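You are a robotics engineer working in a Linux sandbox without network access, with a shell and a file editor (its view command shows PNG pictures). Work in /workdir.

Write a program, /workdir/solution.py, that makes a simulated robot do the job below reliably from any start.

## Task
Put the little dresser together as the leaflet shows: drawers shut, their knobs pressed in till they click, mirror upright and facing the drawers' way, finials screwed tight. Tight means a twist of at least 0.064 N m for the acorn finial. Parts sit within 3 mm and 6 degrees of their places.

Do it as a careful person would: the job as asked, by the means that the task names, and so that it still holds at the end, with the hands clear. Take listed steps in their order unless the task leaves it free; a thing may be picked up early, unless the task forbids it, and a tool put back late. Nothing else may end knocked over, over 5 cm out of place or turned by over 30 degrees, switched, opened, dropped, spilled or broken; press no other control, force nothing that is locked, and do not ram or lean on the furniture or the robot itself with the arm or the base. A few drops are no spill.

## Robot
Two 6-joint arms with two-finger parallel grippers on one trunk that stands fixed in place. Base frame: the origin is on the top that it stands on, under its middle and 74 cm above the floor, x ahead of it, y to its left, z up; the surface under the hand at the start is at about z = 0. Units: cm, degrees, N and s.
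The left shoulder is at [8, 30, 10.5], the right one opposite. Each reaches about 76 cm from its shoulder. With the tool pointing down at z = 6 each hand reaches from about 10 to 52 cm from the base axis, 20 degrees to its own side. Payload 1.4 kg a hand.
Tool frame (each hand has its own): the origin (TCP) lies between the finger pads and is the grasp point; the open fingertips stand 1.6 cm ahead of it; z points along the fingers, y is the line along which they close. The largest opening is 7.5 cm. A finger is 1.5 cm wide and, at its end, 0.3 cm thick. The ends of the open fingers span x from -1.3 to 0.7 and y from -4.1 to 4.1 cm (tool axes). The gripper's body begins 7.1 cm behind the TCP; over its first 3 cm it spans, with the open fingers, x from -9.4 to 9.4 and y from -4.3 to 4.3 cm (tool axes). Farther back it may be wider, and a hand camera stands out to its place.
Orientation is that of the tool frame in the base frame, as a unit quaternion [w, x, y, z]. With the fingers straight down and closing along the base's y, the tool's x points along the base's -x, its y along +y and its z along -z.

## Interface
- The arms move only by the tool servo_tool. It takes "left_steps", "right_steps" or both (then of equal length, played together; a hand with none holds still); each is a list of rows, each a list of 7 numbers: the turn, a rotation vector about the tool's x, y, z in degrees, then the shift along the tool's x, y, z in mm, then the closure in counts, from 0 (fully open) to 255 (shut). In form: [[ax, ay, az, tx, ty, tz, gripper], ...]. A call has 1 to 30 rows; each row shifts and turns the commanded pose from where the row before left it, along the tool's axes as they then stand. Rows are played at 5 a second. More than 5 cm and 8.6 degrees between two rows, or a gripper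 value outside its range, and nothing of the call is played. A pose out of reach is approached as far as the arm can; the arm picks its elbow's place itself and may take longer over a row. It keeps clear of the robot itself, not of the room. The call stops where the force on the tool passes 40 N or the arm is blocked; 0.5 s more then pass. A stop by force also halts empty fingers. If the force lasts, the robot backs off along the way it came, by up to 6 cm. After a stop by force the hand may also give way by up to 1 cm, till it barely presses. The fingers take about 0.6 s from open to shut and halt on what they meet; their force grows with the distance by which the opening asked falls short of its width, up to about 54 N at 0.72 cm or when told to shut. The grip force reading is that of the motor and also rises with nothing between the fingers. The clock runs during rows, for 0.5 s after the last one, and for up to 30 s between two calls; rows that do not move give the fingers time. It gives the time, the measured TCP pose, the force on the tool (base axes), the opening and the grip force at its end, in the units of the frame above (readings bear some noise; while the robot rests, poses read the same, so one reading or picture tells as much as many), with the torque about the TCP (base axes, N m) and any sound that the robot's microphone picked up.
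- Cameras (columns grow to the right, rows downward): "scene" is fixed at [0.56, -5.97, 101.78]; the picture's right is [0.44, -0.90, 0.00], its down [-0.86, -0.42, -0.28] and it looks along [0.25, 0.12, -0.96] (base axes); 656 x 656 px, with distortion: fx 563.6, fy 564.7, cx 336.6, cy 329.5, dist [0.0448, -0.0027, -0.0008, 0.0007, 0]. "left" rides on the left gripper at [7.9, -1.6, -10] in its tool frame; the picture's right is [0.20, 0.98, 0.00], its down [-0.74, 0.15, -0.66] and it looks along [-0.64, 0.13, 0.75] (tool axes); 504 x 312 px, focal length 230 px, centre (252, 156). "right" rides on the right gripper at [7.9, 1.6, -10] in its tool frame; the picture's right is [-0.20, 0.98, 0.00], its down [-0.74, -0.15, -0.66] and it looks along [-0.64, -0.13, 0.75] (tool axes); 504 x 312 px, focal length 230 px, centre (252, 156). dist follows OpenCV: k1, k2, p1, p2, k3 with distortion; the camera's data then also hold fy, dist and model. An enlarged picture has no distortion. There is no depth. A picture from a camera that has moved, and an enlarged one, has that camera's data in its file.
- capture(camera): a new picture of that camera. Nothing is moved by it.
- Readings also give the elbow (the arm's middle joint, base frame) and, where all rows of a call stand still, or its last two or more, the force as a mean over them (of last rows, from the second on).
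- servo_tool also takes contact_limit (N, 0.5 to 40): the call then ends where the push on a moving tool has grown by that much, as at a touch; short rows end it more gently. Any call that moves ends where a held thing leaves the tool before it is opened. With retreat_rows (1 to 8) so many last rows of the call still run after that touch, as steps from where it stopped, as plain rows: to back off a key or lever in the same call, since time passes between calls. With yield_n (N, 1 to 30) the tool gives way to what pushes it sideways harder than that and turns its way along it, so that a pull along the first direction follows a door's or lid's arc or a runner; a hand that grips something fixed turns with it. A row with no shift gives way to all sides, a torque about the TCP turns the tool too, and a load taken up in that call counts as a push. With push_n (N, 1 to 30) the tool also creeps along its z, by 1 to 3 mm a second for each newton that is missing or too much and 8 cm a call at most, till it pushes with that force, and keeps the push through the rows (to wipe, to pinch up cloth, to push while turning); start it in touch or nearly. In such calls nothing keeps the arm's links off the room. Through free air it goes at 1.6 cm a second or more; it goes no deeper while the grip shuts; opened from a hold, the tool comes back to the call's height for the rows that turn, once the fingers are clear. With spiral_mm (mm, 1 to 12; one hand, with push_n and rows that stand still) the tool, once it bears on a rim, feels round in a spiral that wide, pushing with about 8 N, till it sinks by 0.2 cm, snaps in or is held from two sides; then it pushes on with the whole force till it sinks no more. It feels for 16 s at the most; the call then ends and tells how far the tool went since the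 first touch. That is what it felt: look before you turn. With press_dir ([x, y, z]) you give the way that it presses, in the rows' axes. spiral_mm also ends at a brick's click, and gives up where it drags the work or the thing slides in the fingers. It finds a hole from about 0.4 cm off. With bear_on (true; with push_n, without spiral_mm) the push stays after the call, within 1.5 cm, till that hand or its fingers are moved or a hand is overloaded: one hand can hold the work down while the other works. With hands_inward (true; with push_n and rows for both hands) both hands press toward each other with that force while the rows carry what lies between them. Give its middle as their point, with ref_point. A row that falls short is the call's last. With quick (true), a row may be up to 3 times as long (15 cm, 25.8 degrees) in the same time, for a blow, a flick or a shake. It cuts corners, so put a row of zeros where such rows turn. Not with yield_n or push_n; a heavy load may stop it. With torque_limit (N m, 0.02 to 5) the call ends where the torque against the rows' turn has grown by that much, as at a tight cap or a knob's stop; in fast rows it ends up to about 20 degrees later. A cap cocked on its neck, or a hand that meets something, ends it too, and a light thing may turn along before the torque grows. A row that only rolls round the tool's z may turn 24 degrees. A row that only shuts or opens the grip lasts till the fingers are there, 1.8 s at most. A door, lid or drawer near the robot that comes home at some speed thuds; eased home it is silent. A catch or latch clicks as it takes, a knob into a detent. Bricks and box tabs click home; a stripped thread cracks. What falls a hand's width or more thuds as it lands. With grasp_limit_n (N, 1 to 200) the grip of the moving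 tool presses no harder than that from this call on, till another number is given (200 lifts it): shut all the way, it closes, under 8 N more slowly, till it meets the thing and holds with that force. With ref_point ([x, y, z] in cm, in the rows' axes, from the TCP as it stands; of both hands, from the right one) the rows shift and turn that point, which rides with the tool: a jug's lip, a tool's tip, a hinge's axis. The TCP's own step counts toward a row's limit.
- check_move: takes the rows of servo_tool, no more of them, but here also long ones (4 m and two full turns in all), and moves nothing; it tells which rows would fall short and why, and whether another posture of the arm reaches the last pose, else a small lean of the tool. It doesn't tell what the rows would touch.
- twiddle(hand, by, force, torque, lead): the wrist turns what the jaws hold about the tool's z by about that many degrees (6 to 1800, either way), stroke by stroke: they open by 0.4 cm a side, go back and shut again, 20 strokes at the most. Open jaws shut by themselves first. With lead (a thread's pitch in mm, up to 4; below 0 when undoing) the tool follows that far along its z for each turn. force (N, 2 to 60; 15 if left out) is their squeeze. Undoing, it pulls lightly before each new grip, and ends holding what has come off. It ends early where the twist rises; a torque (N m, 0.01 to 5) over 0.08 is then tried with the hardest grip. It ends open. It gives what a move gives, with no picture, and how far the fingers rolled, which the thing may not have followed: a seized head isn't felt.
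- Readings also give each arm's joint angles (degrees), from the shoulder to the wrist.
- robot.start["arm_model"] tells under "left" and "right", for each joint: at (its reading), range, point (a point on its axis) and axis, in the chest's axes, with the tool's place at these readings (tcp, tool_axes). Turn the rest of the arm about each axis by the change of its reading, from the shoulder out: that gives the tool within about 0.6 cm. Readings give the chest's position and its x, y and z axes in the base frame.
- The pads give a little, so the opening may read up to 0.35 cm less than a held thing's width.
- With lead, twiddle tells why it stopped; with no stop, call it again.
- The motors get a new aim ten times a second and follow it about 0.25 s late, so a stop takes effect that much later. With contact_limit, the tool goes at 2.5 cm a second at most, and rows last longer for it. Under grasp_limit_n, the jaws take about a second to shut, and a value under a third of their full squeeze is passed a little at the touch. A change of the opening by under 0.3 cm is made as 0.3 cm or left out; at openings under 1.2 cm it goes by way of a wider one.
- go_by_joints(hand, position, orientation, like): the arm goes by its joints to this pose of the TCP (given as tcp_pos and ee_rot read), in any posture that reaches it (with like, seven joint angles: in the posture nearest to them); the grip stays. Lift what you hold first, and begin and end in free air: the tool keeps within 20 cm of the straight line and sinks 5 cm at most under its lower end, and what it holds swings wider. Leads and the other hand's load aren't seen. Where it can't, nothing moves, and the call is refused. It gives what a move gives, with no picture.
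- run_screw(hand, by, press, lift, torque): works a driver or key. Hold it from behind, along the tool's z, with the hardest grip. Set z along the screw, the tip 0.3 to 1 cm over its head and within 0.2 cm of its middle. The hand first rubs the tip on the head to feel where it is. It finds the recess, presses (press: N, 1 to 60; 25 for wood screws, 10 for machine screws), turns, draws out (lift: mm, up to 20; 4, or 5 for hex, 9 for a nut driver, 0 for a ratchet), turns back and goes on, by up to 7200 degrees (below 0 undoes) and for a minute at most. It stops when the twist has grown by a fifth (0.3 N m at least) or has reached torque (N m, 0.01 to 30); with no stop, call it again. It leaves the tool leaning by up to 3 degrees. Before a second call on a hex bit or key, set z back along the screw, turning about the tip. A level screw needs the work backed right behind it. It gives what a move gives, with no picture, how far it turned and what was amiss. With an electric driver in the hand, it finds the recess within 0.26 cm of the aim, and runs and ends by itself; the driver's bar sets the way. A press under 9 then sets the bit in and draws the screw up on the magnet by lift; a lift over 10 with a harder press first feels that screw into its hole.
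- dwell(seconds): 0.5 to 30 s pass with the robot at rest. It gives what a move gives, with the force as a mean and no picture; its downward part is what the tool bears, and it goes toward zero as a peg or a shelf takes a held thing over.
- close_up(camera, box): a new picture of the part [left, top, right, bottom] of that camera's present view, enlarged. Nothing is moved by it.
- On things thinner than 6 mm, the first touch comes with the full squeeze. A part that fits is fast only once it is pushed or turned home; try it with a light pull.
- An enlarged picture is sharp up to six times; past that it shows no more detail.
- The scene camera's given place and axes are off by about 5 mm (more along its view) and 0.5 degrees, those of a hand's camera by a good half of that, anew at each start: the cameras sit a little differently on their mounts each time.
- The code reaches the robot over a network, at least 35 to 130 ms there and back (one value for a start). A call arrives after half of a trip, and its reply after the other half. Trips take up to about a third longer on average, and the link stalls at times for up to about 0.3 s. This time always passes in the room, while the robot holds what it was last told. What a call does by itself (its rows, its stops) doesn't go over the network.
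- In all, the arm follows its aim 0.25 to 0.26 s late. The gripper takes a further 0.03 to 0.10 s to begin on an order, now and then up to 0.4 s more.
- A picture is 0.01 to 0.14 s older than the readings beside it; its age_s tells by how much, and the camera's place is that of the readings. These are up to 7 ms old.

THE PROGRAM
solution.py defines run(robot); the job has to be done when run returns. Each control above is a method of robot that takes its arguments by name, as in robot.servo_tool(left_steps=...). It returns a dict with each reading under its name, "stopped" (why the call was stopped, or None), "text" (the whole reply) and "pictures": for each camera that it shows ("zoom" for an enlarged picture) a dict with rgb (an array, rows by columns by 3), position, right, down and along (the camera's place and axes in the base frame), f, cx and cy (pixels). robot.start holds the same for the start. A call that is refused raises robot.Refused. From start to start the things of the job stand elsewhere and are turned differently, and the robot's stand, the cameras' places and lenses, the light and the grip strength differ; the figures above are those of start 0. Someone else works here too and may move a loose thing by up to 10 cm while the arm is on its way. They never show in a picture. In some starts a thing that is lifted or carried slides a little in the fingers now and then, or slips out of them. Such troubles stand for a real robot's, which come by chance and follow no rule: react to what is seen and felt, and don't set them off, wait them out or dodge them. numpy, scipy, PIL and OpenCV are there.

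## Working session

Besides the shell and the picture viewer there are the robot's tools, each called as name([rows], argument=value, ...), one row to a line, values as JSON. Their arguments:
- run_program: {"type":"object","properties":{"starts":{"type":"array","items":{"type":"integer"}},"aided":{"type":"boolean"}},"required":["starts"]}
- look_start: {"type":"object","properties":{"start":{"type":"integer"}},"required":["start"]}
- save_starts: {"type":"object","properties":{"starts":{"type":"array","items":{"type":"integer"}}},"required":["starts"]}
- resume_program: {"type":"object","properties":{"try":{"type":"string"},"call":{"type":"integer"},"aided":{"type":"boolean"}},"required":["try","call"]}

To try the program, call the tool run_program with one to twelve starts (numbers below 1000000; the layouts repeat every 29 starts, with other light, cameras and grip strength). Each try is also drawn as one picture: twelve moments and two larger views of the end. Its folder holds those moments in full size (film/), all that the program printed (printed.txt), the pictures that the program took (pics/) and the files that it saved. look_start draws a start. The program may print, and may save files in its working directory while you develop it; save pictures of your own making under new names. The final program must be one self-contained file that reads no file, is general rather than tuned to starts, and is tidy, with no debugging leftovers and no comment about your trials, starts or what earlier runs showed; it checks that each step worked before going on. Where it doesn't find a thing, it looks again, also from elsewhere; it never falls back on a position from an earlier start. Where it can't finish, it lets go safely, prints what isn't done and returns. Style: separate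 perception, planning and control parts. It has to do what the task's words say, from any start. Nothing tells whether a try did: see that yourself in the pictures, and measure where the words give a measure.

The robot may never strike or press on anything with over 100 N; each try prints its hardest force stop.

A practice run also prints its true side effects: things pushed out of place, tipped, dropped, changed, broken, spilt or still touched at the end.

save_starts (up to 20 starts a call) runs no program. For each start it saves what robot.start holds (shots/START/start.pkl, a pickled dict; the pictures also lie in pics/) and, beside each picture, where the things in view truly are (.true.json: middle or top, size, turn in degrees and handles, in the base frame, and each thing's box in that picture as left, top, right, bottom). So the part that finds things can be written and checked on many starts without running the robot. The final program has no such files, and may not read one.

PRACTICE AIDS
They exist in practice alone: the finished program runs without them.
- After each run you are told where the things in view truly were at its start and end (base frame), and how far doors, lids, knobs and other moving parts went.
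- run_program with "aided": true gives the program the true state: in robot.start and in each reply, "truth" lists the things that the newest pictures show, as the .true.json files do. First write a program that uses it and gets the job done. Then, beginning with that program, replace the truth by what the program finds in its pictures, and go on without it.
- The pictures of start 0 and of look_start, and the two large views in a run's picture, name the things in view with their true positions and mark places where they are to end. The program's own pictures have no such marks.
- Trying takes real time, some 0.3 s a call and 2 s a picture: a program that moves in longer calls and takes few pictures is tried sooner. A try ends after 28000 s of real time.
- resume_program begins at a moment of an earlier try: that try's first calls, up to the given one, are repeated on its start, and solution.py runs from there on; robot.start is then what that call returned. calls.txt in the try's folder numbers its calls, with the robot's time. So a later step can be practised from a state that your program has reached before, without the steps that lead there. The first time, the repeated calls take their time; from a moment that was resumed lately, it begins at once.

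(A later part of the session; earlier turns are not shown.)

View /workdir/dev/m.png

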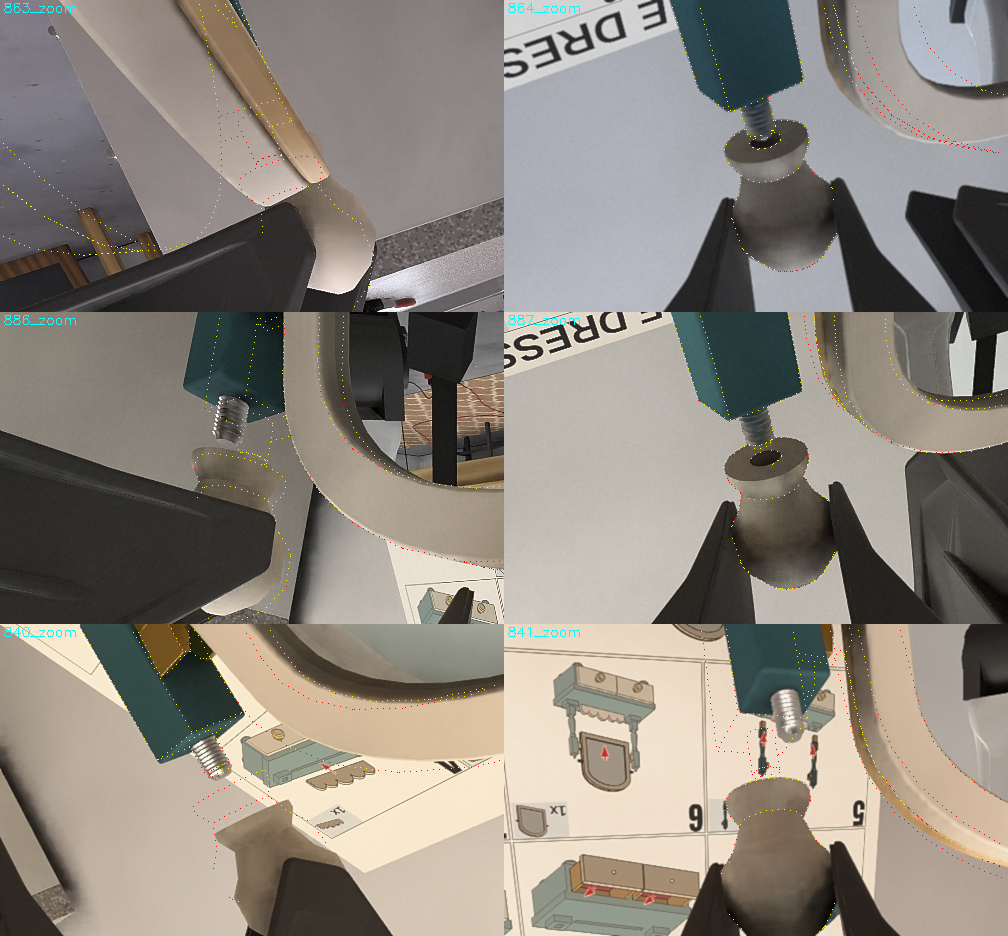

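```bash
cd /workdir; wc -l src/*.py; cat src/35_bench.py
```

```text
    17 src/00_head.py
   180 src/10_geom.py
   103 src/20_shapes.py
   133 src/25_kit.py
   392 src/30_vision.py
   333 src/35_bench.py
   355 src/40_plan.py
   332 src/45_planner.py
   371 src/50_control.py
   520 src/55_skills.py
   402 src/60_job.py
  3138 total


class Part(Node):
    """A thing on the bench. It is unknown, lies loose, or rides with its holder, a hand or the dresser."""

    def __init__(self, kind):
        super().__init__(kind.name, shape=kind.shape)
        self.kind, self.known, self.play, self.pivot = kind, False, None, np.eye(4)

    @property
    def middle(self):
        return apply(self.pose, self.shape.middle)

    @property
    def corners(self):
        return apply(self.pose, self.shape.corners)

    def surroundings(self, room):
        """The corners of a box round it, with some room to spare."""
        corners = self.corners
        return np.array(list(itertools.product(*zip(corners.min(0) - room, corners.max(0) + room))))

    def angle_to(self, frame):
        return angle_between(self.pose[:3, 2], frame[:3, 2]) if self.kind.turned else distance(self.pose, frame)[1]

    def lay(self, frame):
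        """Notes that it lies loose at about this pose."""
        self.parent, self.local, self.known, self.play = None, frame.copy(), True, None
        self.loosen()

    def ride(self, parent, frame, play, pivot=np.eye(4)):
        """Notes that it sits in or on something, with some play (cm, degrees) about a frame given in its own."""
        self.parent, self.known, self.play, self.pivot = parent, True, play, pivot
        self.place(frame)
        self.loosen()

    def loosen(self, scale=1.0):
        """Allows for the ways in which it can lie otherwise than thought."""
        if self.play:
            self.doubt(*(scale * np.array(spread) for spread in self.play), self.pose @ self.pivot)
        elif self.kind.turned:
            along = unit(self.pose[:3, 2] * (1, 1, 0) + (1e-3, 0, 0))
            self.doubt((0.3 * scale, 0.3 * scale, 0.12), (0, 4 * scale, 5 * scale),
                       pose(self.middle, np.c_[along, np.cross(EZ, along), EZ]))
        else:
            self.doubt((0.25 * scale, 0.25 * scale, 0.01), (0.05, 0.05, 1.2 * scale), pose(self.middle))


class Bench:
    """What is known of the board and the parts, and the looking that keeps it up to date."""

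    def __init__(self, link):
        self.link, self.start = link, link.robot.start['pictures']
        self.overhead = Node('scene camera', camera_pose(self.start['scene']))
        self.board, self.chest = Part(BOARD), Part(CHEST)
        self.kit = [Part(kind) for kind, *_ in KIT]
        self.drawers, self.knobs, (self.rail,), self.posts, (self.mirror,) = (
            [part for part in self.kit if part.kind is kind] for kind in (DRAWER, KNOB, RAIL, POST, MIRROR))
        self.finials = [Part(FINIAL), Part(FINIAL)]
        self.parts = [self.board, self.chest] + self.kit + self.finials

    def known(self):
        return [part for part in self.parts if part.known]

    def loose(self):
        """The known parts that lie about or in their holders."""
        return [part for part in self.known()[1:] if part.parent in (None, self.board)]

    def scene(self):
        return self.known() + [hand.node for hand in self.link.hands]

    def support(self, points):
        """Height of the board or the table under points."""
        local = apply(inverse(self.board.pose), points)
        return BOARD_TOP * ((np.abs(local[..., 0]) < 36) & (np.abs(local[..., 1]) < 15))

    def resting(self, part):
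        """The pose in which a part comes to lie when it is let go where it is."""
        frame = part.pose
        if part.kind.turned:
            attitude = min(part.kind.attitudes, key=lambda other: abs(other[2, 2] - frame[2, 2]))
            yaw = np.degrees(np.arctan2(frame[0, 2], -frame[1, 2]))
        else:
            attitude = max(part.kind.attitudes, key=lambda other: other[2, :3] @ frame[2, :3])
            yaw = yaw_of(frame[:3, :3] @ attitude[:3, :3].T)
        return flat(*part.middle[:2], self.support(part.middle), yaw) @ attitude

    def holders(self, part):
        """The pose and the play in each holder that suits a part and has no other in it."""
        homes = [(self.board.pose @ home, play) for kind, home, *play in KIT if kind is part.kind]
        return [(frame, play) for frame, play in homes
                if all(distance(other.pose, frame)[0] > 2 for other in self.known() if other is not part)]

    def lodge(self, part):
        """Tells whether a loose part lies in a holder, and if so notes that."""
        for frame, play in self.holders(part):
            if norm((apply(frame, part.shape.middle) - part.middle)[:2]) < 1.6 and part.angle_to(frame) < 20:
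                part.ride(self.board, frame, play)
                return True
        return False

    def view(self, hand=None, box=None, picture=None):
        """A picture from a hand or, with none, from the scene camera."""
        picture = picture or self.link.picture(hand.side if hand else 'scene', box)
        screens = [other.spheres()[0] + (0, 0, 0, 0.4) for other in self.link.hands if other is not hand]
        return View(picture, hand.camera if hand else self.overhead, np.vstack(screens))

    def close_view(self, hand, points, least=130):
        """An enlarged picture round some points, or None if they are not in the camera's field."""
        wide = View(self.start[hand.side if hand else 'scene'], hand.camera if hand else self.overhead)
        pixels, depths = wide.project(np.asarray(points))
        pixels = pixels[(depths > 3) & wide.inside(pixels, -30)]
        if not len(pixels):
            return None
        size = wide.size * np.clip(max((np.ptp(pixels, axis=0) + 30) / wide.size), least / wide.size[0], 1)
        corner = np.clip((pixels.min(0) + pixels.max(0) - size) / 2, 0, wide.size - size)
        return self.view(hand, np.r_[corner, corner + size])

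    def overhead_views(self, depth=(-22, 18)):
        """Enlarged pictures from the scene camera of both halves of the board, or of another strip along it."""
        halves = [apply(self.board.pose, list(itertools.product(xs, depth, (0, 10)))) for xs in ((-42, 2), (-2, 42))]
        return [view for view in (self.close_view(None, points) for points in halves) if view]

    def all_views(self):
        return [self.view(hand) for hand in self.link.hands] + self.overhead_views()

    def fitted(self, part, views, doubt):
        """Fits one part alone to some views, and returns the fit."""
        part.loosen(doubt)
        fit, pairs = Fit([part], self.scene()), [(view, part) for view in views if self._may_show(view, part)]
        fit.hunt(pairs)
        fit.refine(pairs)
        return fit

    def try_leans(self, part, views):
        """Tries a part in its slot upright and leaning to either side, and keeps the pose that shows best."""
        results = []
        for (home, _), lean in itertools.product(self.holders(part), (0, 16, -16)):
            part.place(home @ shift(y=lean / 70) @ turn(EX, lean))
            results.append((self.fitted(part, views, 2).evidence()[0] - 0.03 * bool(lean), part.pose))
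        if results:
            part.place(max(results, key=lambda result: result[0])[1])

    def follow_load(self, hand):
        """Looks whether a hand's load has slid down in the fingers, and if so notes how it sits now. Returns how far it slid."""
        part, views, results = hand.load, [self.view(hand)], []
        held, down = part.pose, unit(hand.pose[:3, 1] * hand.pose[2, 1] - EZ)
        for slide in np.arange(0, 3.3, 0.4):
            part.place(pose(slide * down) @ held)
            share, count = self.fitted(part, views, 1.5).evidence()
            results.append((share * (count >= 20) - 0.1 * (slide > 0), part.pose))
            if results[0][0] > 0.65:
                break
        share, frame = max(results, key=lambda result: result[0])
        slid = apply(frame @ inverse(held), hand.pose[:3, 3]) - hand.pose[:3, 3]
        if share < 0.48 or norm(slid) < 0.45:
            frame, slid = held, np.zeros(3)
        part.ride(hand.node, frame, part.play, inverse(frame) @ hand.pose)
        return norm(slid)

    def follow_board(self):
        """Looks from above whether the board has been pushed. If so, what lies on it is taken to have gone along."""
        board, before, corners = self.board, self.board.pose, self.board.corners
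        lying = [part for part in self.loose() if part.parent is None and self.support(part.middle)]
        fit = self.fitted(board, self.overhead_views(), 5)
        if fit.evidence()[0] < 0.5 or np.abs(board.corners - corners).max() < 0.7:
            return fit.undo()
        for part in lying:
            part.lay(board.pose @ inverse(before) @ part.pose)

    def measure(self, views, subjects=(), least=0.33):
        """Fits the cameras' carriers and the subjects to some views.

        Returns the subjects that were recognised, by at least some share of their outline."""
        hands = [hand for hand in self.link.hands if any(view.camera is hand.camera for view in views)]
        carriers = [hand.node for hand in hands] + [self.overhead] * any(view.camera is self.overhead for view in views)
        parts = list(subjects) + [part for part in (self.board, self.chest) if part.known and part not in subjects]
        widened = False
        while True:
            pairs = [(view, part) for view in views for part in parts if self._may_show(view, part)]
            fit = Fit(carriers + [part for part in subjects if part in parts], self.scene())
            for carrier in carriers:
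                fit.hunt([(view, part) for view, part in pairs if carrier in view.camera.chain()
                          and carrier not in part.chain()], [carrier])
            for part in fit.free[len(carriers):]:
                fit.hunt([(view, shown) for view, shown in pairs if part in shown.chain()], [part])
            fit.refine(pairs)
            for hand in hands:
                self._triangulate(fit, hand, pairs)
            evidence = {part: fit.evidence(part) for part in parts}
            absent = [part for part, (share, count) in evidence.items() if count and share < (least if part in subjects else 0.33)]
            faint = [part for part, (_, count) in evidence.items() if part in subjects and 0 < count < 20]
            if not absent + faint:
                break
            fit.undo()
            if widened or not absent:
                parts = [part for part in parts if part not in absent + faint]
            else:
                widened = True
                for hand in hands:
                    hand.distrust()
        for hand in hands:
            hand.learn(fit.cov_of(hand.node))
        self.last_fit = fit
        return [part for part in subjects if part in parts and evidence[part][1]]

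    def _triangulate(self, fit, hand, pairs):
        """A hand's camera tells depth poorly. If the other camera does not see its load where the fit has it, this mends that."""
        views = [view for view, part in pairs if part is hand.load and view.camera is not hand.camera]
        share, count = fit.evidence(hand.load, views)
        if count < 30 or share > 0.55:
            return
        before, frames, cov = fit.evidence()[0], [node.local for node in fit.free], hand.node.cov
        sight = unit(apply(hand.load.local, hand.load.shape.middle) - hand.camera.local[:3, 3])
        hand.node.cov = cov + block_diag(0.35 ** 2 * np.outer(sight, sight) + 0.1 ** 2 * np.eye(3), np.zeros((3, 3)))
        Fit([hand.node], self.scene()).hunt([(view, hand.load) for view in views])
        hand.node.cov = cov
        fit.refine(pairs)
        if fit.evidence()[0] < before:
            for node, frame in zip(fit.free, frames):
                node.local = frame
            fit.refine(pairs, (1.8,))

    def missing(self, parts):
        """Those of some parts that new pictures from all cameras should show where they were, but do not."""
        views, missed = self.all_views(), []
        self.measure(views)
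        for part in parts:
            fit = self.fitted(part, views, 1.5)
            share, count = fit.evidence()
            fit.undo()
            if count >= 15 and share < 0.42:
                missed.append(part)
        return missed

    @staticmethod
    def _may_show(view, part):
        pixel, depth = view.project(part.middle)
        return depth > -part.shape.radius and (depth < 2 * part.shape.radius
                                               or view.inside(pixel, -1.5 * part.shape.radius * view.focal[0] / depth))

    def calibrate(self, hand, view):
        """Finds how a hand's camera sits on its mount, from the edges of the fingers."""
        size, view.size = view.size, np.minimum(view.size, (view.size[0], 225))
        fit = Fit([hand.camera], [hand.node])
        fit.hunt([(view, hand.node)])
        fit.refine([(view, hand.node)])
        view.size = size
        if fit.evidence()[0] < 0.35:
            fit.undo()

    def find_board(self):
        """Finds the board with the kit in its holders, and the hands' true places beside it, in the first pictures."""
        solids = list(BOARD.shape.solids)
        for kind, home, *_ in KIT:
            solids += [Solid(*np.split(apply(home, solid.corners), 2), solid.material) for solid in kind.shape.solids]
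        views = [self.view(hand, picture=self.start[hand.side]) for hand in self.link.hands]
        overhead = self.view(picture=self.start['scene'])
        for hand, view in zip(self.link.hands, views):
            self.calibrate(hand, view)
        maps = [ColourMap(view, [hand.node for hand in self.link.hands]) for view in [overhead] + views]
        spots = np.stack(np.meshgrid(np.arange(24, 41, 0.8), np.arange(-8, 13, 0.8), 0), -1).reshape(-1, 3)
        guesses = likely_poses(maps, Shape(solids), CORK, [turn(EZ, yaw) for yaw in range(-104, -75, 2)], spots, 45, 1)
        if not guesses:
            raise Trouble('the board was not found')
        self.board.lay(guesses[0][1])
        for part, (_, home, cm, degrees) in zip(self.kit, KIT):
            part.ride(self.board, self.board.pose @ home, (cm, degrees))
        for finial in self.finials:
            finial.place(self.board.pose @ shift(25, -8, BOARD_TOP))
        self.board.loosen(3)
        self.overhead.doubt(0.3, 0.3)
        fit = Fit([self.board, self.overhead], self.scene())
        pairs = [(overhead, part) for part in self.known()]
        fit.hunt(pairs, [self.board])
        fit.refine(pairs)
        self.overhead.doubt(0.1, 0.1)
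        for view in views:
            self.measure([view], [part for part in self.kit if part.shape.radius > 4])
        return [overhead] + views

    def find(self, part, views, centre, radius, shunned=()):
        """Searches some views for a part that lies loose within a radius of a point, but not at some shunned points."""
        kind, part.known, was = part.kind, False, (part.parent, part.local)
        maps = [ColourMap(view, self.scene()) for view in views]
        step = float(np.clip(kind.shape.radius / 8, 0.35, 1.0))
        spots = np.stack(np.meshgrid(*[np.arange(-radius, radius, step)] * 2, 0), -1).reshape(-1, 3)
        spots = spots[np.linalg.norm(spots, axis=1) < radius] + (centre[0], centre[1], 0)
        for point in [*shunned, *(other.middle for other in self.known() if other.kind is kind)]:
            spots = spots[np.linalg.norm((spots - point)[:, :2], axis=1) > 2.0]
        spots[:, 2] = self.support(spots)
        probes = apply(kind.attitudes[0], kind.shape.middle)[2] * EZ + np.array([0 * EX] + [6 * EX, -6 * EX, 6 * EY, -6 * EY] * (kind is CHEST))
        votes = [m.vote(spots + probe, kind.colour) for m in maps for probe in probes]
        if kind is not MIRROR:
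            spots = spots[np.max([chance * usable for chance, usable in votes], 0) > 0.4]
        attitudes, best = kind.headings(30 if kind.turned else 10), (0.58 if kind.turned else 0.42, None)
        for colours, frame in likely_poses(maps, kind.shape, kind.colour, attitudes, spots, 9 if kind.turned else 16):
            part.lay(frame)
            share, count = self.fitted(part, views, 2.5).evidence()
            if count >= 10 and share + 0.15 * min(colours - 0.4, 0.4) > best[0]:
                best = share + 0.15 * min(colours - 0.4, 0.4), part.pose
        if best[1] is None:
            part.known, (part.parent, part.local) = False, was
        else:
            part.lay(best[1])
        self.last_score = best[0]
        return part.known

    def orient(self, part, views):
        """Tries a loose turned part in every attitude about its head, and keeps the one that explains the most edges.

        At the board's edge it may also lean with its head on the board. Returns the share of its outline that was found."""
        eye, head = views[-1].camera.pose[:3, 3], apply(part.pose, part.kind.head)
        pairs, results = [(view, part) for view in views], []
        grounds = np.unique(self.support(head + 1.6 * np.array([EX, -EX, EY, -EY])))
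        frames = [shift(z=ground) @ attitude for ground in grounds for attitude in part.kind.headings(24)]
        frames += [shift(z=grounds[0]) @ turn(EZ, yaw) @ part.kind.lying(turn(EX, 58)) for yaw in range(0, 360, 24) if len(grounds) > 1]

        def tried(frame, doubt):
            part.lay(frame)
            part.loosen(doubt)
            fit = Fit([part], self.scene())
            fit.refine(pairs, (5.0, 2.0))
            share, count = fit.evidence()
            return (share - 0.35) * count, share, part.pose

        for frame in frames:
            local = apply(frame, part.kind.head)
            spot = eye + (head - eye) * (local[2] - eye[2]) / min(head[2] - eye[2], -1)
            results.append(tried(shift(*(spot - local)[:2]) @ frame, 1.5))
        _, share, frame = max(results, key=lambda result: result[0])
        part.lay(frame)
        return share
```

```bash
cd /workdir; cat src/55_skills.py
```

```text
class Worker:
    """Moves that need both the eyes and the hands: going, looking, taking and putting in."""

    def __init__(self, robot):
        self.link = Link(robot)
        self.bench = Bench(self.link)
        self.planner, self.seat, self.dropped = Planner(self.bench), None, []

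    @contextlib.contextmanager
    def trying(self, hand, tool):
        """If what is done at a pose of the tool goes wrong, the planner is to prefer others from then on."""
        self.planner.failures.append((hand, tool))
        yield
        self.planner.failures.pop()

    def travel(self, hand, goal, insist=True):
        """Goes round everything to a posture. If need be, the other arm makes way."""
        self.unbrace(hand)
        if insist and not hand.other.load:
            self.make_way(hand, [hand.kinematics.forward(goal)], 1.0)
        for margin, yielding in ((1.5, False), (1.5, True), (0.8, False)):
            if yielding and not (insist and not hand.other.load and self.rest(hand.other)):
                continue
            way = self.planner.room(hand).path(hand.posture, goal, margin)
            if way is not None:
                with contextlib.suppress(Guarded):
                    return hand.follow(way[1:], 0.8)
        raise Barred(f'the {hand.side} arm found no free way')

    def rest(self, hand):
        """Draws an arm back over its own base. Tells whether it had to move."""
        self.unbrace(hand)
        if np.abs(hand.posture - REST).max() < 5:
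            return False
        self.travel(hand, REST, insist=False)
        return True

    def open_up(self, hand, gap):
        """Sets the gap of an empty hand, after taking it to where there is room for that."""
        self.unbrace(hand)
        back = self.planner.room(hand, gap).way_out(hand.posture, 1.6) if gap > hand.gap + 0.3 else None
        if back is not None and back.any():
            hand.glide(pose(back) @ hand.pose, pace=0.4)
        hand.set_gap(gap)

    def make_way(self, hand, tools, margin=4.0):
        """Sends the other arm to rest unless it is well clear of where a hand is to work."""
        joints = hand.kinematics.solve(np.array(tools))
        if bead_gaps(np.concatenate(hand.body.spheres(joints, hand.gap)[:3], 1), hand.other.bulk()).min() < margin:
            self.rest(hand.other)

    def watch(self, hand, points, **wishes):
        """Takes a hand's camera to where it sees some points. Tells whether it got to such a place."""
        goal = self.planner.vantage(hand, points, **wishes)
        with contextlib.suppress(Barred):
            if goal is not None and np.abs(goal - hand.posture).max() > 0.2:
                self.travel(hand, goal, insist=False)
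            return goal is not None
        return False

    def look(self, hands, subjects, points=None, wide=True, doubt=1.0, also=(), least=0.33):
        """Measures some parts in new pictures, and some more if they show. Tells whether all of the first were seen."""
        views = [self.bench.view(hand) for hand in hands if wide]
        views += [view for view in (self.bench.close_view(hand, points) for hand in hands if points is not None) if view]
        parts = list(dict.fromkeys([*subjects, *also]))
        for part in parts:
            part.loosen(doubt)
        return bool(views) and set(subjects) <= set(self.bench.measure(views, parts, least))

    def free_hands(self, point):
        """The hands that hold nothing, the one nearer to a point first."""
        return sorted((hand for hand in self.link.hands if not hand.load), key=lambda hand: norm(hand.kinematics.points[0] - point))

    def inspect(self, part):
        """Looks at a part from close above, to be sure of it and of how it lies. Tells whether it is there."""
        bench, thought = self.bench, (part.parent, part.local, part.play)
        for hand, toward in itertools.product(self.free_hands(part.middle), (-EZ, EY - EZ)):
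            if not self.watch(hand, np.vstack([part.surroundings(1.5), part.surroundings(-0.5)]), toward=2 * toward):
                continue
            wide = bench.view(hand)
            if part.parent is bench.board and part.kind in (RAIL, MIRROR):
                bench.try_leans(part, [wide])
            part.loosen(3)
            least = 0.5 if part.parent or part.kind.turned else 0.65
            if part in bench.measure([wide], [part], least) or bench.find(part, [wide], part.middle, 6):
                if not part.kind.turned or part not in bench.loose():
                    return True
                close = bench.close_view(hand, part.surroundings(0.8))
                if close and (bench.lodge(part) or bench.orient(part, [close]) > 0.6):
                    part.loosen(4 if part.play else 1)
                    if part in bench.measure([wide, close], [part], 0.5):
                        return True
            part.known, (part.parent, part.local, part.play) = True, thought
        part.known = False
        return False

    def search(self, part):
        """Looks for a part with every camera from afar, then in its holders, then over each stretch of the bench in turn."""
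        bench, last, shunned, part.known = self.bench, part.middle, [], False
        for hand in self.link.hands:
            self.rest(hand)
        if self.spot(part, bench.all_views(), bench.board.middle, 48, shunned):
            return
        for frame, play in bench.holders(part):
            part.ride(bench.board, frame, play)
            if self.inspect(part):
                return
        if self.spot(part, bench.overhead_views((-40, -12)), apply(bench.board.pose, (0, -26, 0)), 46, shunned):
            return
        stretches = apply(bench.board.pose, [(x, y, 0) for x in (0, 18, -18, 35, -35) for y in (-14, -1, 12, -32)])
        for middle in sorted(stretches, key=lambda point: norm(point - last)):
            hand = self.free_hands(middle)[0]
            if (self.watch(hand, middle + 7 * np.array([EX, -EX, EY, -EY]), toward=-2 * EZ)
                    and self.spot(part, [bench.view(hand)], middle, 18, shunned)):
                return
        raise Trouble(f'the {part.name} was not found')

    def spot(self, part, views, middle, radius, shunned):
        """Inspects what looks like a part in some views, near a point. False leads join the shunned places."""
        self.bench.measure(views)
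        views = [view.frozen() for view in views]
        for _ in range(3):
            if not self.bench.find(part, views, middle, radius, shunned):
                break
            shunned.append(part.middle)
            if self.inspect(part):
                return True
        return False

    def locate(self, part):
        """Makes sure of where a part lies."""
        if not (part.known and self.inspect(part)):
            self.search(part)

    def review(self):
        """Looks whether the loose things are still where they were, and finds those that are not. Returns the ones that moved."""
        places = {part: part.middle for part in self.bench.missing(self.bench.loose())}
        for part in places:
            self.locate(part)
        return [part for part, place in places.items() if norm(part.middle - place) > 1.5]

    def take(self, part, choice, force=30):
        """Closes a hand on a part."""
        hand, grip = choice.hand, choice.grip
        with self.trying(hand, choice.start @ grip.tool):
            self.approach(part, choice)
            self.close_on(hand, part, grip, force)
        held = inverse(hand.pose) @ part.pose
        axis, point = held[:3, :3] @ grip.axis, apply(held, grip.point)
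        held = shift(y=-point[1]) @ turn_about(point, np.cross(axis, EY), angle_between(axis, EY)) @ held
        part.ride(hand.node, hand.pose @ held, ((0.2, 0.08, 0.2), (1.5, 3.0, 1.5)), inverse(held))
        hand.load = part

    def approach(self, part, choice):
        """Brings the open fingers round a part, looking at it, and at what else may have been moved, on the way.

        The hung mirror may be hidden by a post, which then guides the hand."""
        hand, grip = choice.hand, choice.grip
        part.place(choice.start)
        planned = part.pose
        for first in (True, False):
            self.make_way(hand, [planned @ grip.tool])
            self.open_up(hand, grip.width + self.planner.SPARE)
            back = self.planner.room(hand).retreat(hand.kinematics.solve(planned @ grip.tool), 3.5)
            self.travel(hand, hand.reach(pose(back) @ planned @ grip.tool))
            postures = np.array([hand.joints, hand.other.joints])
            for moved in self.review() if first else []:
                raise Trouble(f'the {moved.name} has been moved')
            if np.abs(postures - [hand.joints, hand.other.joints]).max() < 1:
                break
            part.place(planned)
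        hung = part is self.bench.mirror and part.parent is self.bench.chest
        subjects, also = ([], [part] + self.bench.posts) if hung else ([part], [])
        for first in (True, False):
            near = apply(part.pose, grip.point + 2.2 * np.array(list(itertools.product((-1, 1), repeat=3))))
            if not self.look([hand], subjects, near if not first or part.kind.turned else None, first, 1.0 if first else 0.4, also, 0.48):
                self.locate(part)
                raise Trouble(f'the {part.name} is not where it was')
            if first:
                hand.glide(pose(unit(back) * max(norm(back) - 1.6, 1.9)) @ part.pose @ grip.tool)
        hand.settle(part.pose @ grip.tool, tolerance=0.15 if part.kind.turned else 0.2, tries=3 + 2 * part.kind.turned)

    def close_on(self, hand, part, grip, force):
        """Shuts the fingers on a part, above what it lies on. Their gap tells if they have caught a knob's holder instead."""
        gap = hand.gap
        for rise in (0.05, 0.1, 0.2, 0.3):
            shut = moved_beads(hand.pose[None], finger_beads(grip.width - PAD_GIVE))
            if box_gaps(shut, self.planner.obstacles([part]))[0] < 0.2 + 0.08 * (part.kind is KNOB):
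                hand.glide(shift(z=rise) @ part.pose @ grip.tool)
        hand.set_gap(0, force)
        for _ in range(3):
            if part.kind is KNOB and part.parent is self.bench.board and hand.gap > grip.width - 0.075:
                hand.set_gap(round(gap, 1))
                higher = shift(z=0.17) @ hand.pose
                hand.settle(higher, tolerance=0.07)
                hand.set_gap(0, force)
        if not -0.55 < hand.gap - grip.width < 0.3:
            self.let_go(hand, grip.width)
            self.locate(part)
            raise Trouble(f'the fingers missed the {part.name}')

    def lift(self, hand):
        """Raises what a hand has taken, gently at first in case the fingers have caught something fixed."""
        low, name = hand.pose, hand.load.name
        for rise, pace, least in ((1.5, 0.2, -0.5), (LIFT, 0.3, 1.2)):
            hand.glide(shift(z=rise) @ low, pace=pace, free=False)
            moved = (hand.pose - low)[:3, 3]
            if moved[2] < least or norm(moved[:2]) > 0.8 + 0.3 * moved[2]:
                self.planner.failures.append((hand, low))
                hand.glide(low, pace=0.2, free=False)
                self.let_go(hand)
                raise Trouble(f'the {name} would not lift')
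        hand.settle(shift(z=LIFT + min(self.bench.follow_load(hand), 1.5)) @ low, tolerance=0.5, tries=2)

    def let_go(self, hand, width=None, retreat=None):
        """Opens the fingers a little and draws them off whatever they held, through some poses if given."""
        part, hand.load = hand.load, None
        if part and part.parent is hand.node and not self.bench.lodge(part):
            part.lay(self.bench.resting(part))
        hand.relax()
        hand.set_gap(min((width or hand.gap + 0.2) + self.planner.SPARE, OPEN))
        hand.glide(*retreat or [pose(self.planner.room(hand).retreat(hand.posture, 2.0)) @ hand.pose], pace=0.4)

    def set_down(self, hand, end):
        """Lowers a hand's load into a pose, and lets go once it is down."""
        part = hand.load

        def tool(rise):
            return shift(z=rise) @ end @ inverse(part.local)

        with self.trying(hand, tool(0)):
            self.make_way(hand, [tool(0)])
            self.travel(hand, hand.reach(tool(LIFT)))
            self.bench.follow_load(hand)
            if not any(self.look([hand], [part], part.corners, doubt=doubt) for doubt in (1, 4)):
                raise Trouble(f'the {part.name} is not in the hand as it should be')
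            hand.settle(tool(2.5), apply(end, part.shape.middle), 0.15, 3)
            hand.glide(tool(0.5), pace=0.15, free=False)
            if norm((hand.pose - tool(0.5))[:3, 3]) < 0.5:
                hand.settle(tool(0.5), tolerance=0.12)
            hand.glide(tool(-0.05), pace=0.08, free=False)
            for sway in (0.2, 0.5):
                if (hand.pose - tool(0))[2, 3] > 0.45:
                    hand.press(tool(0), -2.0 * EZ, part.middle, sway, 14)
                    hand.relax()
            if (hand.pose - tool(0))[2, 3] > 0.6:
                hand.glide(tool(LIFT), free=False)
                raise Trouble(f'the {part.name} would not go down')
        part.lay(end)
        self.bench.lodge(part)
        self.let_go(hand)

    def move(self, part, choice):
        """Takes a part and sets it down elsewhere."""
        self.take(part, choice)
        self.lift(choice.hand)
        self.set_down(choice.hand, choice.end)

    def nudge(self, part):
        """Pushes a finial out of a place where no grip fits."""
        plan, thought = part.kind is FINIAL and self.planner.sweep(part), part.middle
        if not plan:
            for other in self.bench.loose():
                if norm(other.middle - thought) < 13:
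                    self.locate(other)
            raise Trouble(f'the {part.name} cannot be brought into reach')
        hand, tools = plan
        self.make_way(hand, tools)
        self.unbrace(hand)
        hand.set_gap(0, 15)
        self.travel(hand, hand.reach(shift(z=2.5) @ tools[0]))
        if self.look([hand], [part], part.surroundings(1.5), least=0.48):
            start, end = shift(*(part.middle - thought)[:2]) @ tools
            hand.glide(shift(z=2.0) @ start, start)
            hand.glide(end, pace=0.06, free=False)
            part.lay(pose((end - start)[:3, 3] * 0.7) @ part.pose)
            hand.glide(shift(z=3.0) @ blend(start, end, 0.85))

    def put_away(self, hand):
        """Sets a hand's load down on a free place. Tells whether there is one that suits the grip."""
        end = self.planner.drop_off(hand)
        if end is not None:
            self.set_down(hand, end)
        return end is not None

    def pick_up(self, part, ends, hands, liking, force):
        """Gets a part into a hand, with a grip that suits some poses. If need be, it is first set down elsewhere."""
        for hand in self.link.hands:
            choice = hand.load is part and hand in hands and self.planner.go_on(hand, ends, liking)
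            if choice:
                return choice
            if hand.load and not self.put_away(hand):
                raise Trouble(f'there is no place for the {hand.load.name}')
        for _ in range(4):
            if not part.known or part.parent is None:
                self.locate(part)
            choice = self.planner.choose(part, ends, hands, liking)
            if choice:
                self.take(part, choice, force)
                self.lift(choice.hand)
                return choice
            choice = self.planner.station(part, ends, hands, liking, self.planner.work_zones([])[:1])
            if choice:
                self.move(part, choice)
            else:
                self.nudge(part)
        raise Trouble(f'no grip suits the {part.name}')

    def fetch(self, seat, hands, hover, until, liking=None, force=30, before=0.0):
        """Carries a part to its line, or so far before that, hover short of the seat. The grip lets it go in as far as until."""
        choice = self.pick_up(seat.part, seat.stages(hover, until, before), hands, liking, force)
        hand, self.seat, seat.until = choice.hand, seat, until
        seat.local = seat.local @ inverse(seat.pose(until)) @ choice.end
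        if seat.cornered:
            self.planner.pick_corner(hand, seat)
        self.make_way(hand, [seat.tool(short) for short in (hover, until)])
        goal = seat.stages(hover, until, before)[0] @ inverse(seat.part.local)
        with self.trying(hand, goal):
            if distance(hand.pose, goal)[0] < 3.5 and distance(hand.pose, goal)[1] < 15:
                hand.glide(goal)
            else:
                self.travel(hand, hand.reach(goal))
        self.bench.follow_load(hand)
        return hand

    @staticmethod
    def swept(hand, tools, gap, force=np.zeros(3)):
        """Spheres that fill an arm at some poses of its tool: as they lie, and as the robot reads or, at a last push, commands them."""
        joints = hand.reach(tools)
        read = joints - hand.offsets.at(tools)
        read = np.vstack([read, read[-1] + hand.kinematics.bending(read[-1], force)])
        return np.concatenate(hand.body.spheres(joints, gap)[:3], 1).reshape(-1, 4), hand.body.guarded(read, gap).reshape(-1, 4)

    def watch_entry(self, hand, seat, **wishes):
        """Brings the other hand's camera to where it sees a held part enter."""
        ahead = self.swept(hand, [seat.tool(seat.depth + 0.6, 1, 1), seat.tool(0)], hand.gap + 1.5)
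        self.watch(hand.other, seat.landmarks(), spheres=ahead, **wishes)

    def brace(self, hand, seat, spheres, force, **wishes):
        """Holds the chest down with a hand's shut fingers, clear of some spheres. Tells whether there is room to."""
        self.unbrace(hand)
        if hand.gap > 0.2:
            hand.set_gap(0, 15)
        goal = self.planner.brace(hand, seat, spheres, force, **wishes)
        if goal is None:
            return False
        local = inverse(self.bench.chest.pose) @ hand.kinematics.forward(goal)
        self.travel(hand, hand.reach(shift(z=2.0) @ self.bench.chest.pose @ local), insist=False)
        if not self.look([hand], [self.bench.chest]) and self.bench.missing([self.bench.chest]):
            raise Trouble('the chest is not where it was')
        hand.bracing = self.bench.chest.pose @ local
        hand.glide(hand.bracing, pace=0.12, free=False)
        hand.press(hand.bracing, -force * EZ, apply(hand.bracing, FINGERTIP))
        return True

    @staticmethod
    def unbrace(hand):
        if hand.bracing is not None:
            hand.bracing = None
            hand.relax()
            hand.glide(shift(z=2.0) @ hand.pose, pace=0.3)

    def check(self, seat, first=False):
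        """Measures a part against its seat with both hands' cameras."""
        subjects = [seat.part] + (self.bench.posts if seat.part is self.bench.mirror else [seat.base])
        carriers = [node for node in seat.base.chain() if node is not self.bench.board]
        if seat.base in self.bench.posts:
            carriers += self.bench.posts + [self.bench.mirror]
        if self.look(self.link.hands, subjects, seat.landmarks(1.2), first, 1.0 if first else 0.5, carriers):
            return
        for hand in self.link.hands:
            if hand.load is seat.part:
                self.bench.follow_load(hand)
        if not self.look(self.link.hands, subjects, seat.landmarks(1.2), True, 3.0, carriers):
            raise Trouble(f'the {seat.part.name} or its seat is not where it was')

    def size_up(self, hand, seat):
        """Measures a held part before it goes in, and sets it down again if the fingers would be in its way."""
        self.check(seat, first=True)
        if box_gaps(moved_beads(seat.tool(seat.until)[None], finger_beads(hand.gap)), self.planner.obstacles())[0] < 0.1:
            self.unbrace(hand.other)
            self.put_away(hand)
            raise Trouble(f'the {seat.part.name} sits badly in the hand')

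    def line_up(self, hand, seat, *stage, tolerance=0.1):
        """Brings a held part to a stage of its way, in free air."""
        for _ in range(3):
            hand.settle(seat.tool(*stage), apply(seat.pose(*stage), seat.tip), tolerance, 3)
            self.check(seat)
            aim = seat.pose(*stage)
            miss = apply(aim, seat.tip) - apply(seat.part.pose, seat.tip)
            if norm(np.cross(miss, seat.way_in)) < 1.3 * tolerance and norm(miss) < 0.25 and seat.part.angle_to(aim) < 2:
                break

    def enter(self, hand, seat, force, firm):
        """Lets a held part find its opening, with a light push that sways more and more, and a firm one once it sinks.

        A turned part that misses is then offered nearer or farther, for that is what the hand's camera tells least well."""
        self.size_up(hand, seat)
        turned = seat.part.kind.turned
        for farther in (0, 0, -0.3, 0.25, -0.45, 0.4, -0.15, 0.1):
            if turned:
                seat.offset = farther * unit((seat.entry - hand.camera.pose[:3, 3]) @ seat.pose()[:3, :3] * (1, 1, 0))
            self.line_up(hand, seat, seat.depth + 0.35, 1, 1)
            hand.glide(seat.tool(seat.depth - 0.15, 1, 1), pace=0.06, free=False)
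            for sway in (0.1, 0.25, 0.45):
                if seat.short() > seat.depth - 0.28:
                    hand.press(seat.tool(min(seat.short(), seat.depth) - 0.2, turned), force * seat.way_in, seat.entry, sway, 14)
            if seat.depth - seat.catch - 0.15 < seat.short() < seat.depth - 0.12:
                hand.press(seat.tool(seat.depth - seat.catch - 0.3, turned), firm * seat.way_in, seat.entry, 0.1, 12)
            if self.caught(hand, seat):
                return
        raise Trouble(f'the {seat.part.name} would not go in')

    def hook_in(self, hand, seat, force, forces=()):
        """Lands a held part on its leading corner, draws that against the walls, sinks it and sets the part straight.

        With further forces, it is pushed home as well."""
        self.size_up(hand, seat)
        for share in (0.4, 0.3, 0.5) * 3:
            self.line_up(hand, seat, seat.depth + 0.6, 1, 1, tolerance=0.12)
            tip, down = apply(seat.pose(seat.depth), seat.tip), force * seat.way_in
            drawing = -share * force * seat.pose()[:3, :3] @ seat.inward
            hand.glide(seat.tool(seat.depth - 0.3, 1, 1), pace=0.06, free=False)
            hand.press(seat.tool(seat.depth - 0.35, 1, 1), 0.4 * down, tip, rows=5)
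            hand.press(seat.tool(seat.depth - 0.4, -0.4, 1), 0.4 * down + drawing, tip, rows=10)
            for stage, sway in (((seat.depth - 0.6, -0.4, 1), 0.2), ((seat.depth - 0.7, -0.4, 0), 0.1)):
                if norm(seat.aside()) < 0.8:
                    hand.press(seat.tool(*stage), down + 0.7 * drawing, tip, sway, 14)
            if self.caught(hand, seat):
                if not forces or self.push_home(hand, seat, forces):
                    return
                self.draw_back(hand, seat)
        raise Trouble(f'the {seat.part.name} would not go in')

    def caught(self, hand, seat):
        """Tells whether a held part has found its opening. If not, it is drawn back."""
        self.check(seat)
        if seat.caught:
            return True
        self.draw_back(hand, seat)
        return False

    @staticmethod
    def draw_back(hand, seat):
        hand.relax()
        hand.glide(pose((seat.short(seat.tip) - seat.depth - 0.5) * seat.way_in) @ hand.pose, pace=0.12, free=False)

    def push_home(self, hand, seat, forces):
        """Pushes a held part on, harder and harder. Tells whether it is then seen in its place."""
        for force in forces:
            hand.press(seat.tool(-0.05), force * seat.way_in, seat.entry, 0.15, 12)
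            self.check(seat)
            if seat.short() < (0.1 if force < 10 else 0.2) or seat.short() > seat.depth - 0.2:
                break
        return seat.short() < 0.3 and seat.part.angle_to(seat.pose()) < 3.5

    def leave(self, hand, seat, retreat=None):
        """Lets go of a part in its seat."""
        seat.part.ride(seat.base, seat.pose(max(seat.short(), 0)), seat.play, pose(seat.mouth))
        self.let_go(hand, retreat=retreat)

    def stroke(self, hand, finial, swing, squeeze):
        """Grips a finial, swings round it, opens and comes back. Returns the torque at the end of the swing, or None if it missed."""
        tools, gap, torque = pose(apply(finial.pose, finial.kind.head)) @ np.array(swing), hand.gap, None
        hand.settle(tools[0], tolerance=0.22, tries=2)
        try:
            hand.set_gap(0, squeeze)
            if hand.gap > 2.0:
                hand.glide(*tools[1:], pace=1.1, free=False)
                torque = np.mean([self.link.call('dwell', seconds=0.5)[hand.side + '_moment'][2] for _ in range(1 + 2 * (squeeze > 10))])
        finally:
            hand.set_gap(round(gap, 1))
        if torque is not None:
            hand.glide(*tools[::-1], pace=1.3)
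        return torque

    def lose(self, part):
        """Notes that a part has fallen and has to be searched for."""
        part.lay(self.bench.resting(part))
        part.known = False
        self.dropped.append(part)

    def ease_off(self):
        """Takes all strain off the hands, and draws them and their loads back from the dresser."""
        for hand in sorted(self.link.hands, key=lambda hand: hand.bracing is not None):
            if hand.bracing is not None:
                self.planner.failures.append((hand, hand.bracing))
            for action in (Hand.relax, self.unbrace, self.free_load):
                with contextlib.suppress(Trouble):
                    action(hand)

    def free_load(self, hand):
        """Gets a hand's load out of its seat. The chest is let go, and so is a finial on its stud, which would pull the post along."""
        part, seat = hand.load, self.seat
        if part is self.bench.chest:
            self.let_go(hand)
        elif part and hand.gap < 0.3:
            hand.load = None
            self.lose(part)
        elif part and seat and seat.part is part and -1 < seat.short() < seat.depth + 1 and norm(seat.aside()) < 1.5:
            with contextlib.suppress(Trouble):
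                self.check(seat, first=True)
            if part.kind is FINIAL and seat.caught:
                self.leave(hand, seat)
            elif seat.short() < seat.depth + 0.3:
                self.draw_back(hand, seat)

    def recover(self, afresh):
        """Sees how things stand after trouble. Afresh, what the hands hold, bar the mirror, is set down to be taken anew."""
        self.ease_off()
        self.bench.follow_board()
        while self.dropped:
            self.search(self.dropped.pop())
        self.review()
        for hand in self.link.hands:
            if afresh and hand.load not in (None, self.bench.mirror):
                self.put_away(hand)
```

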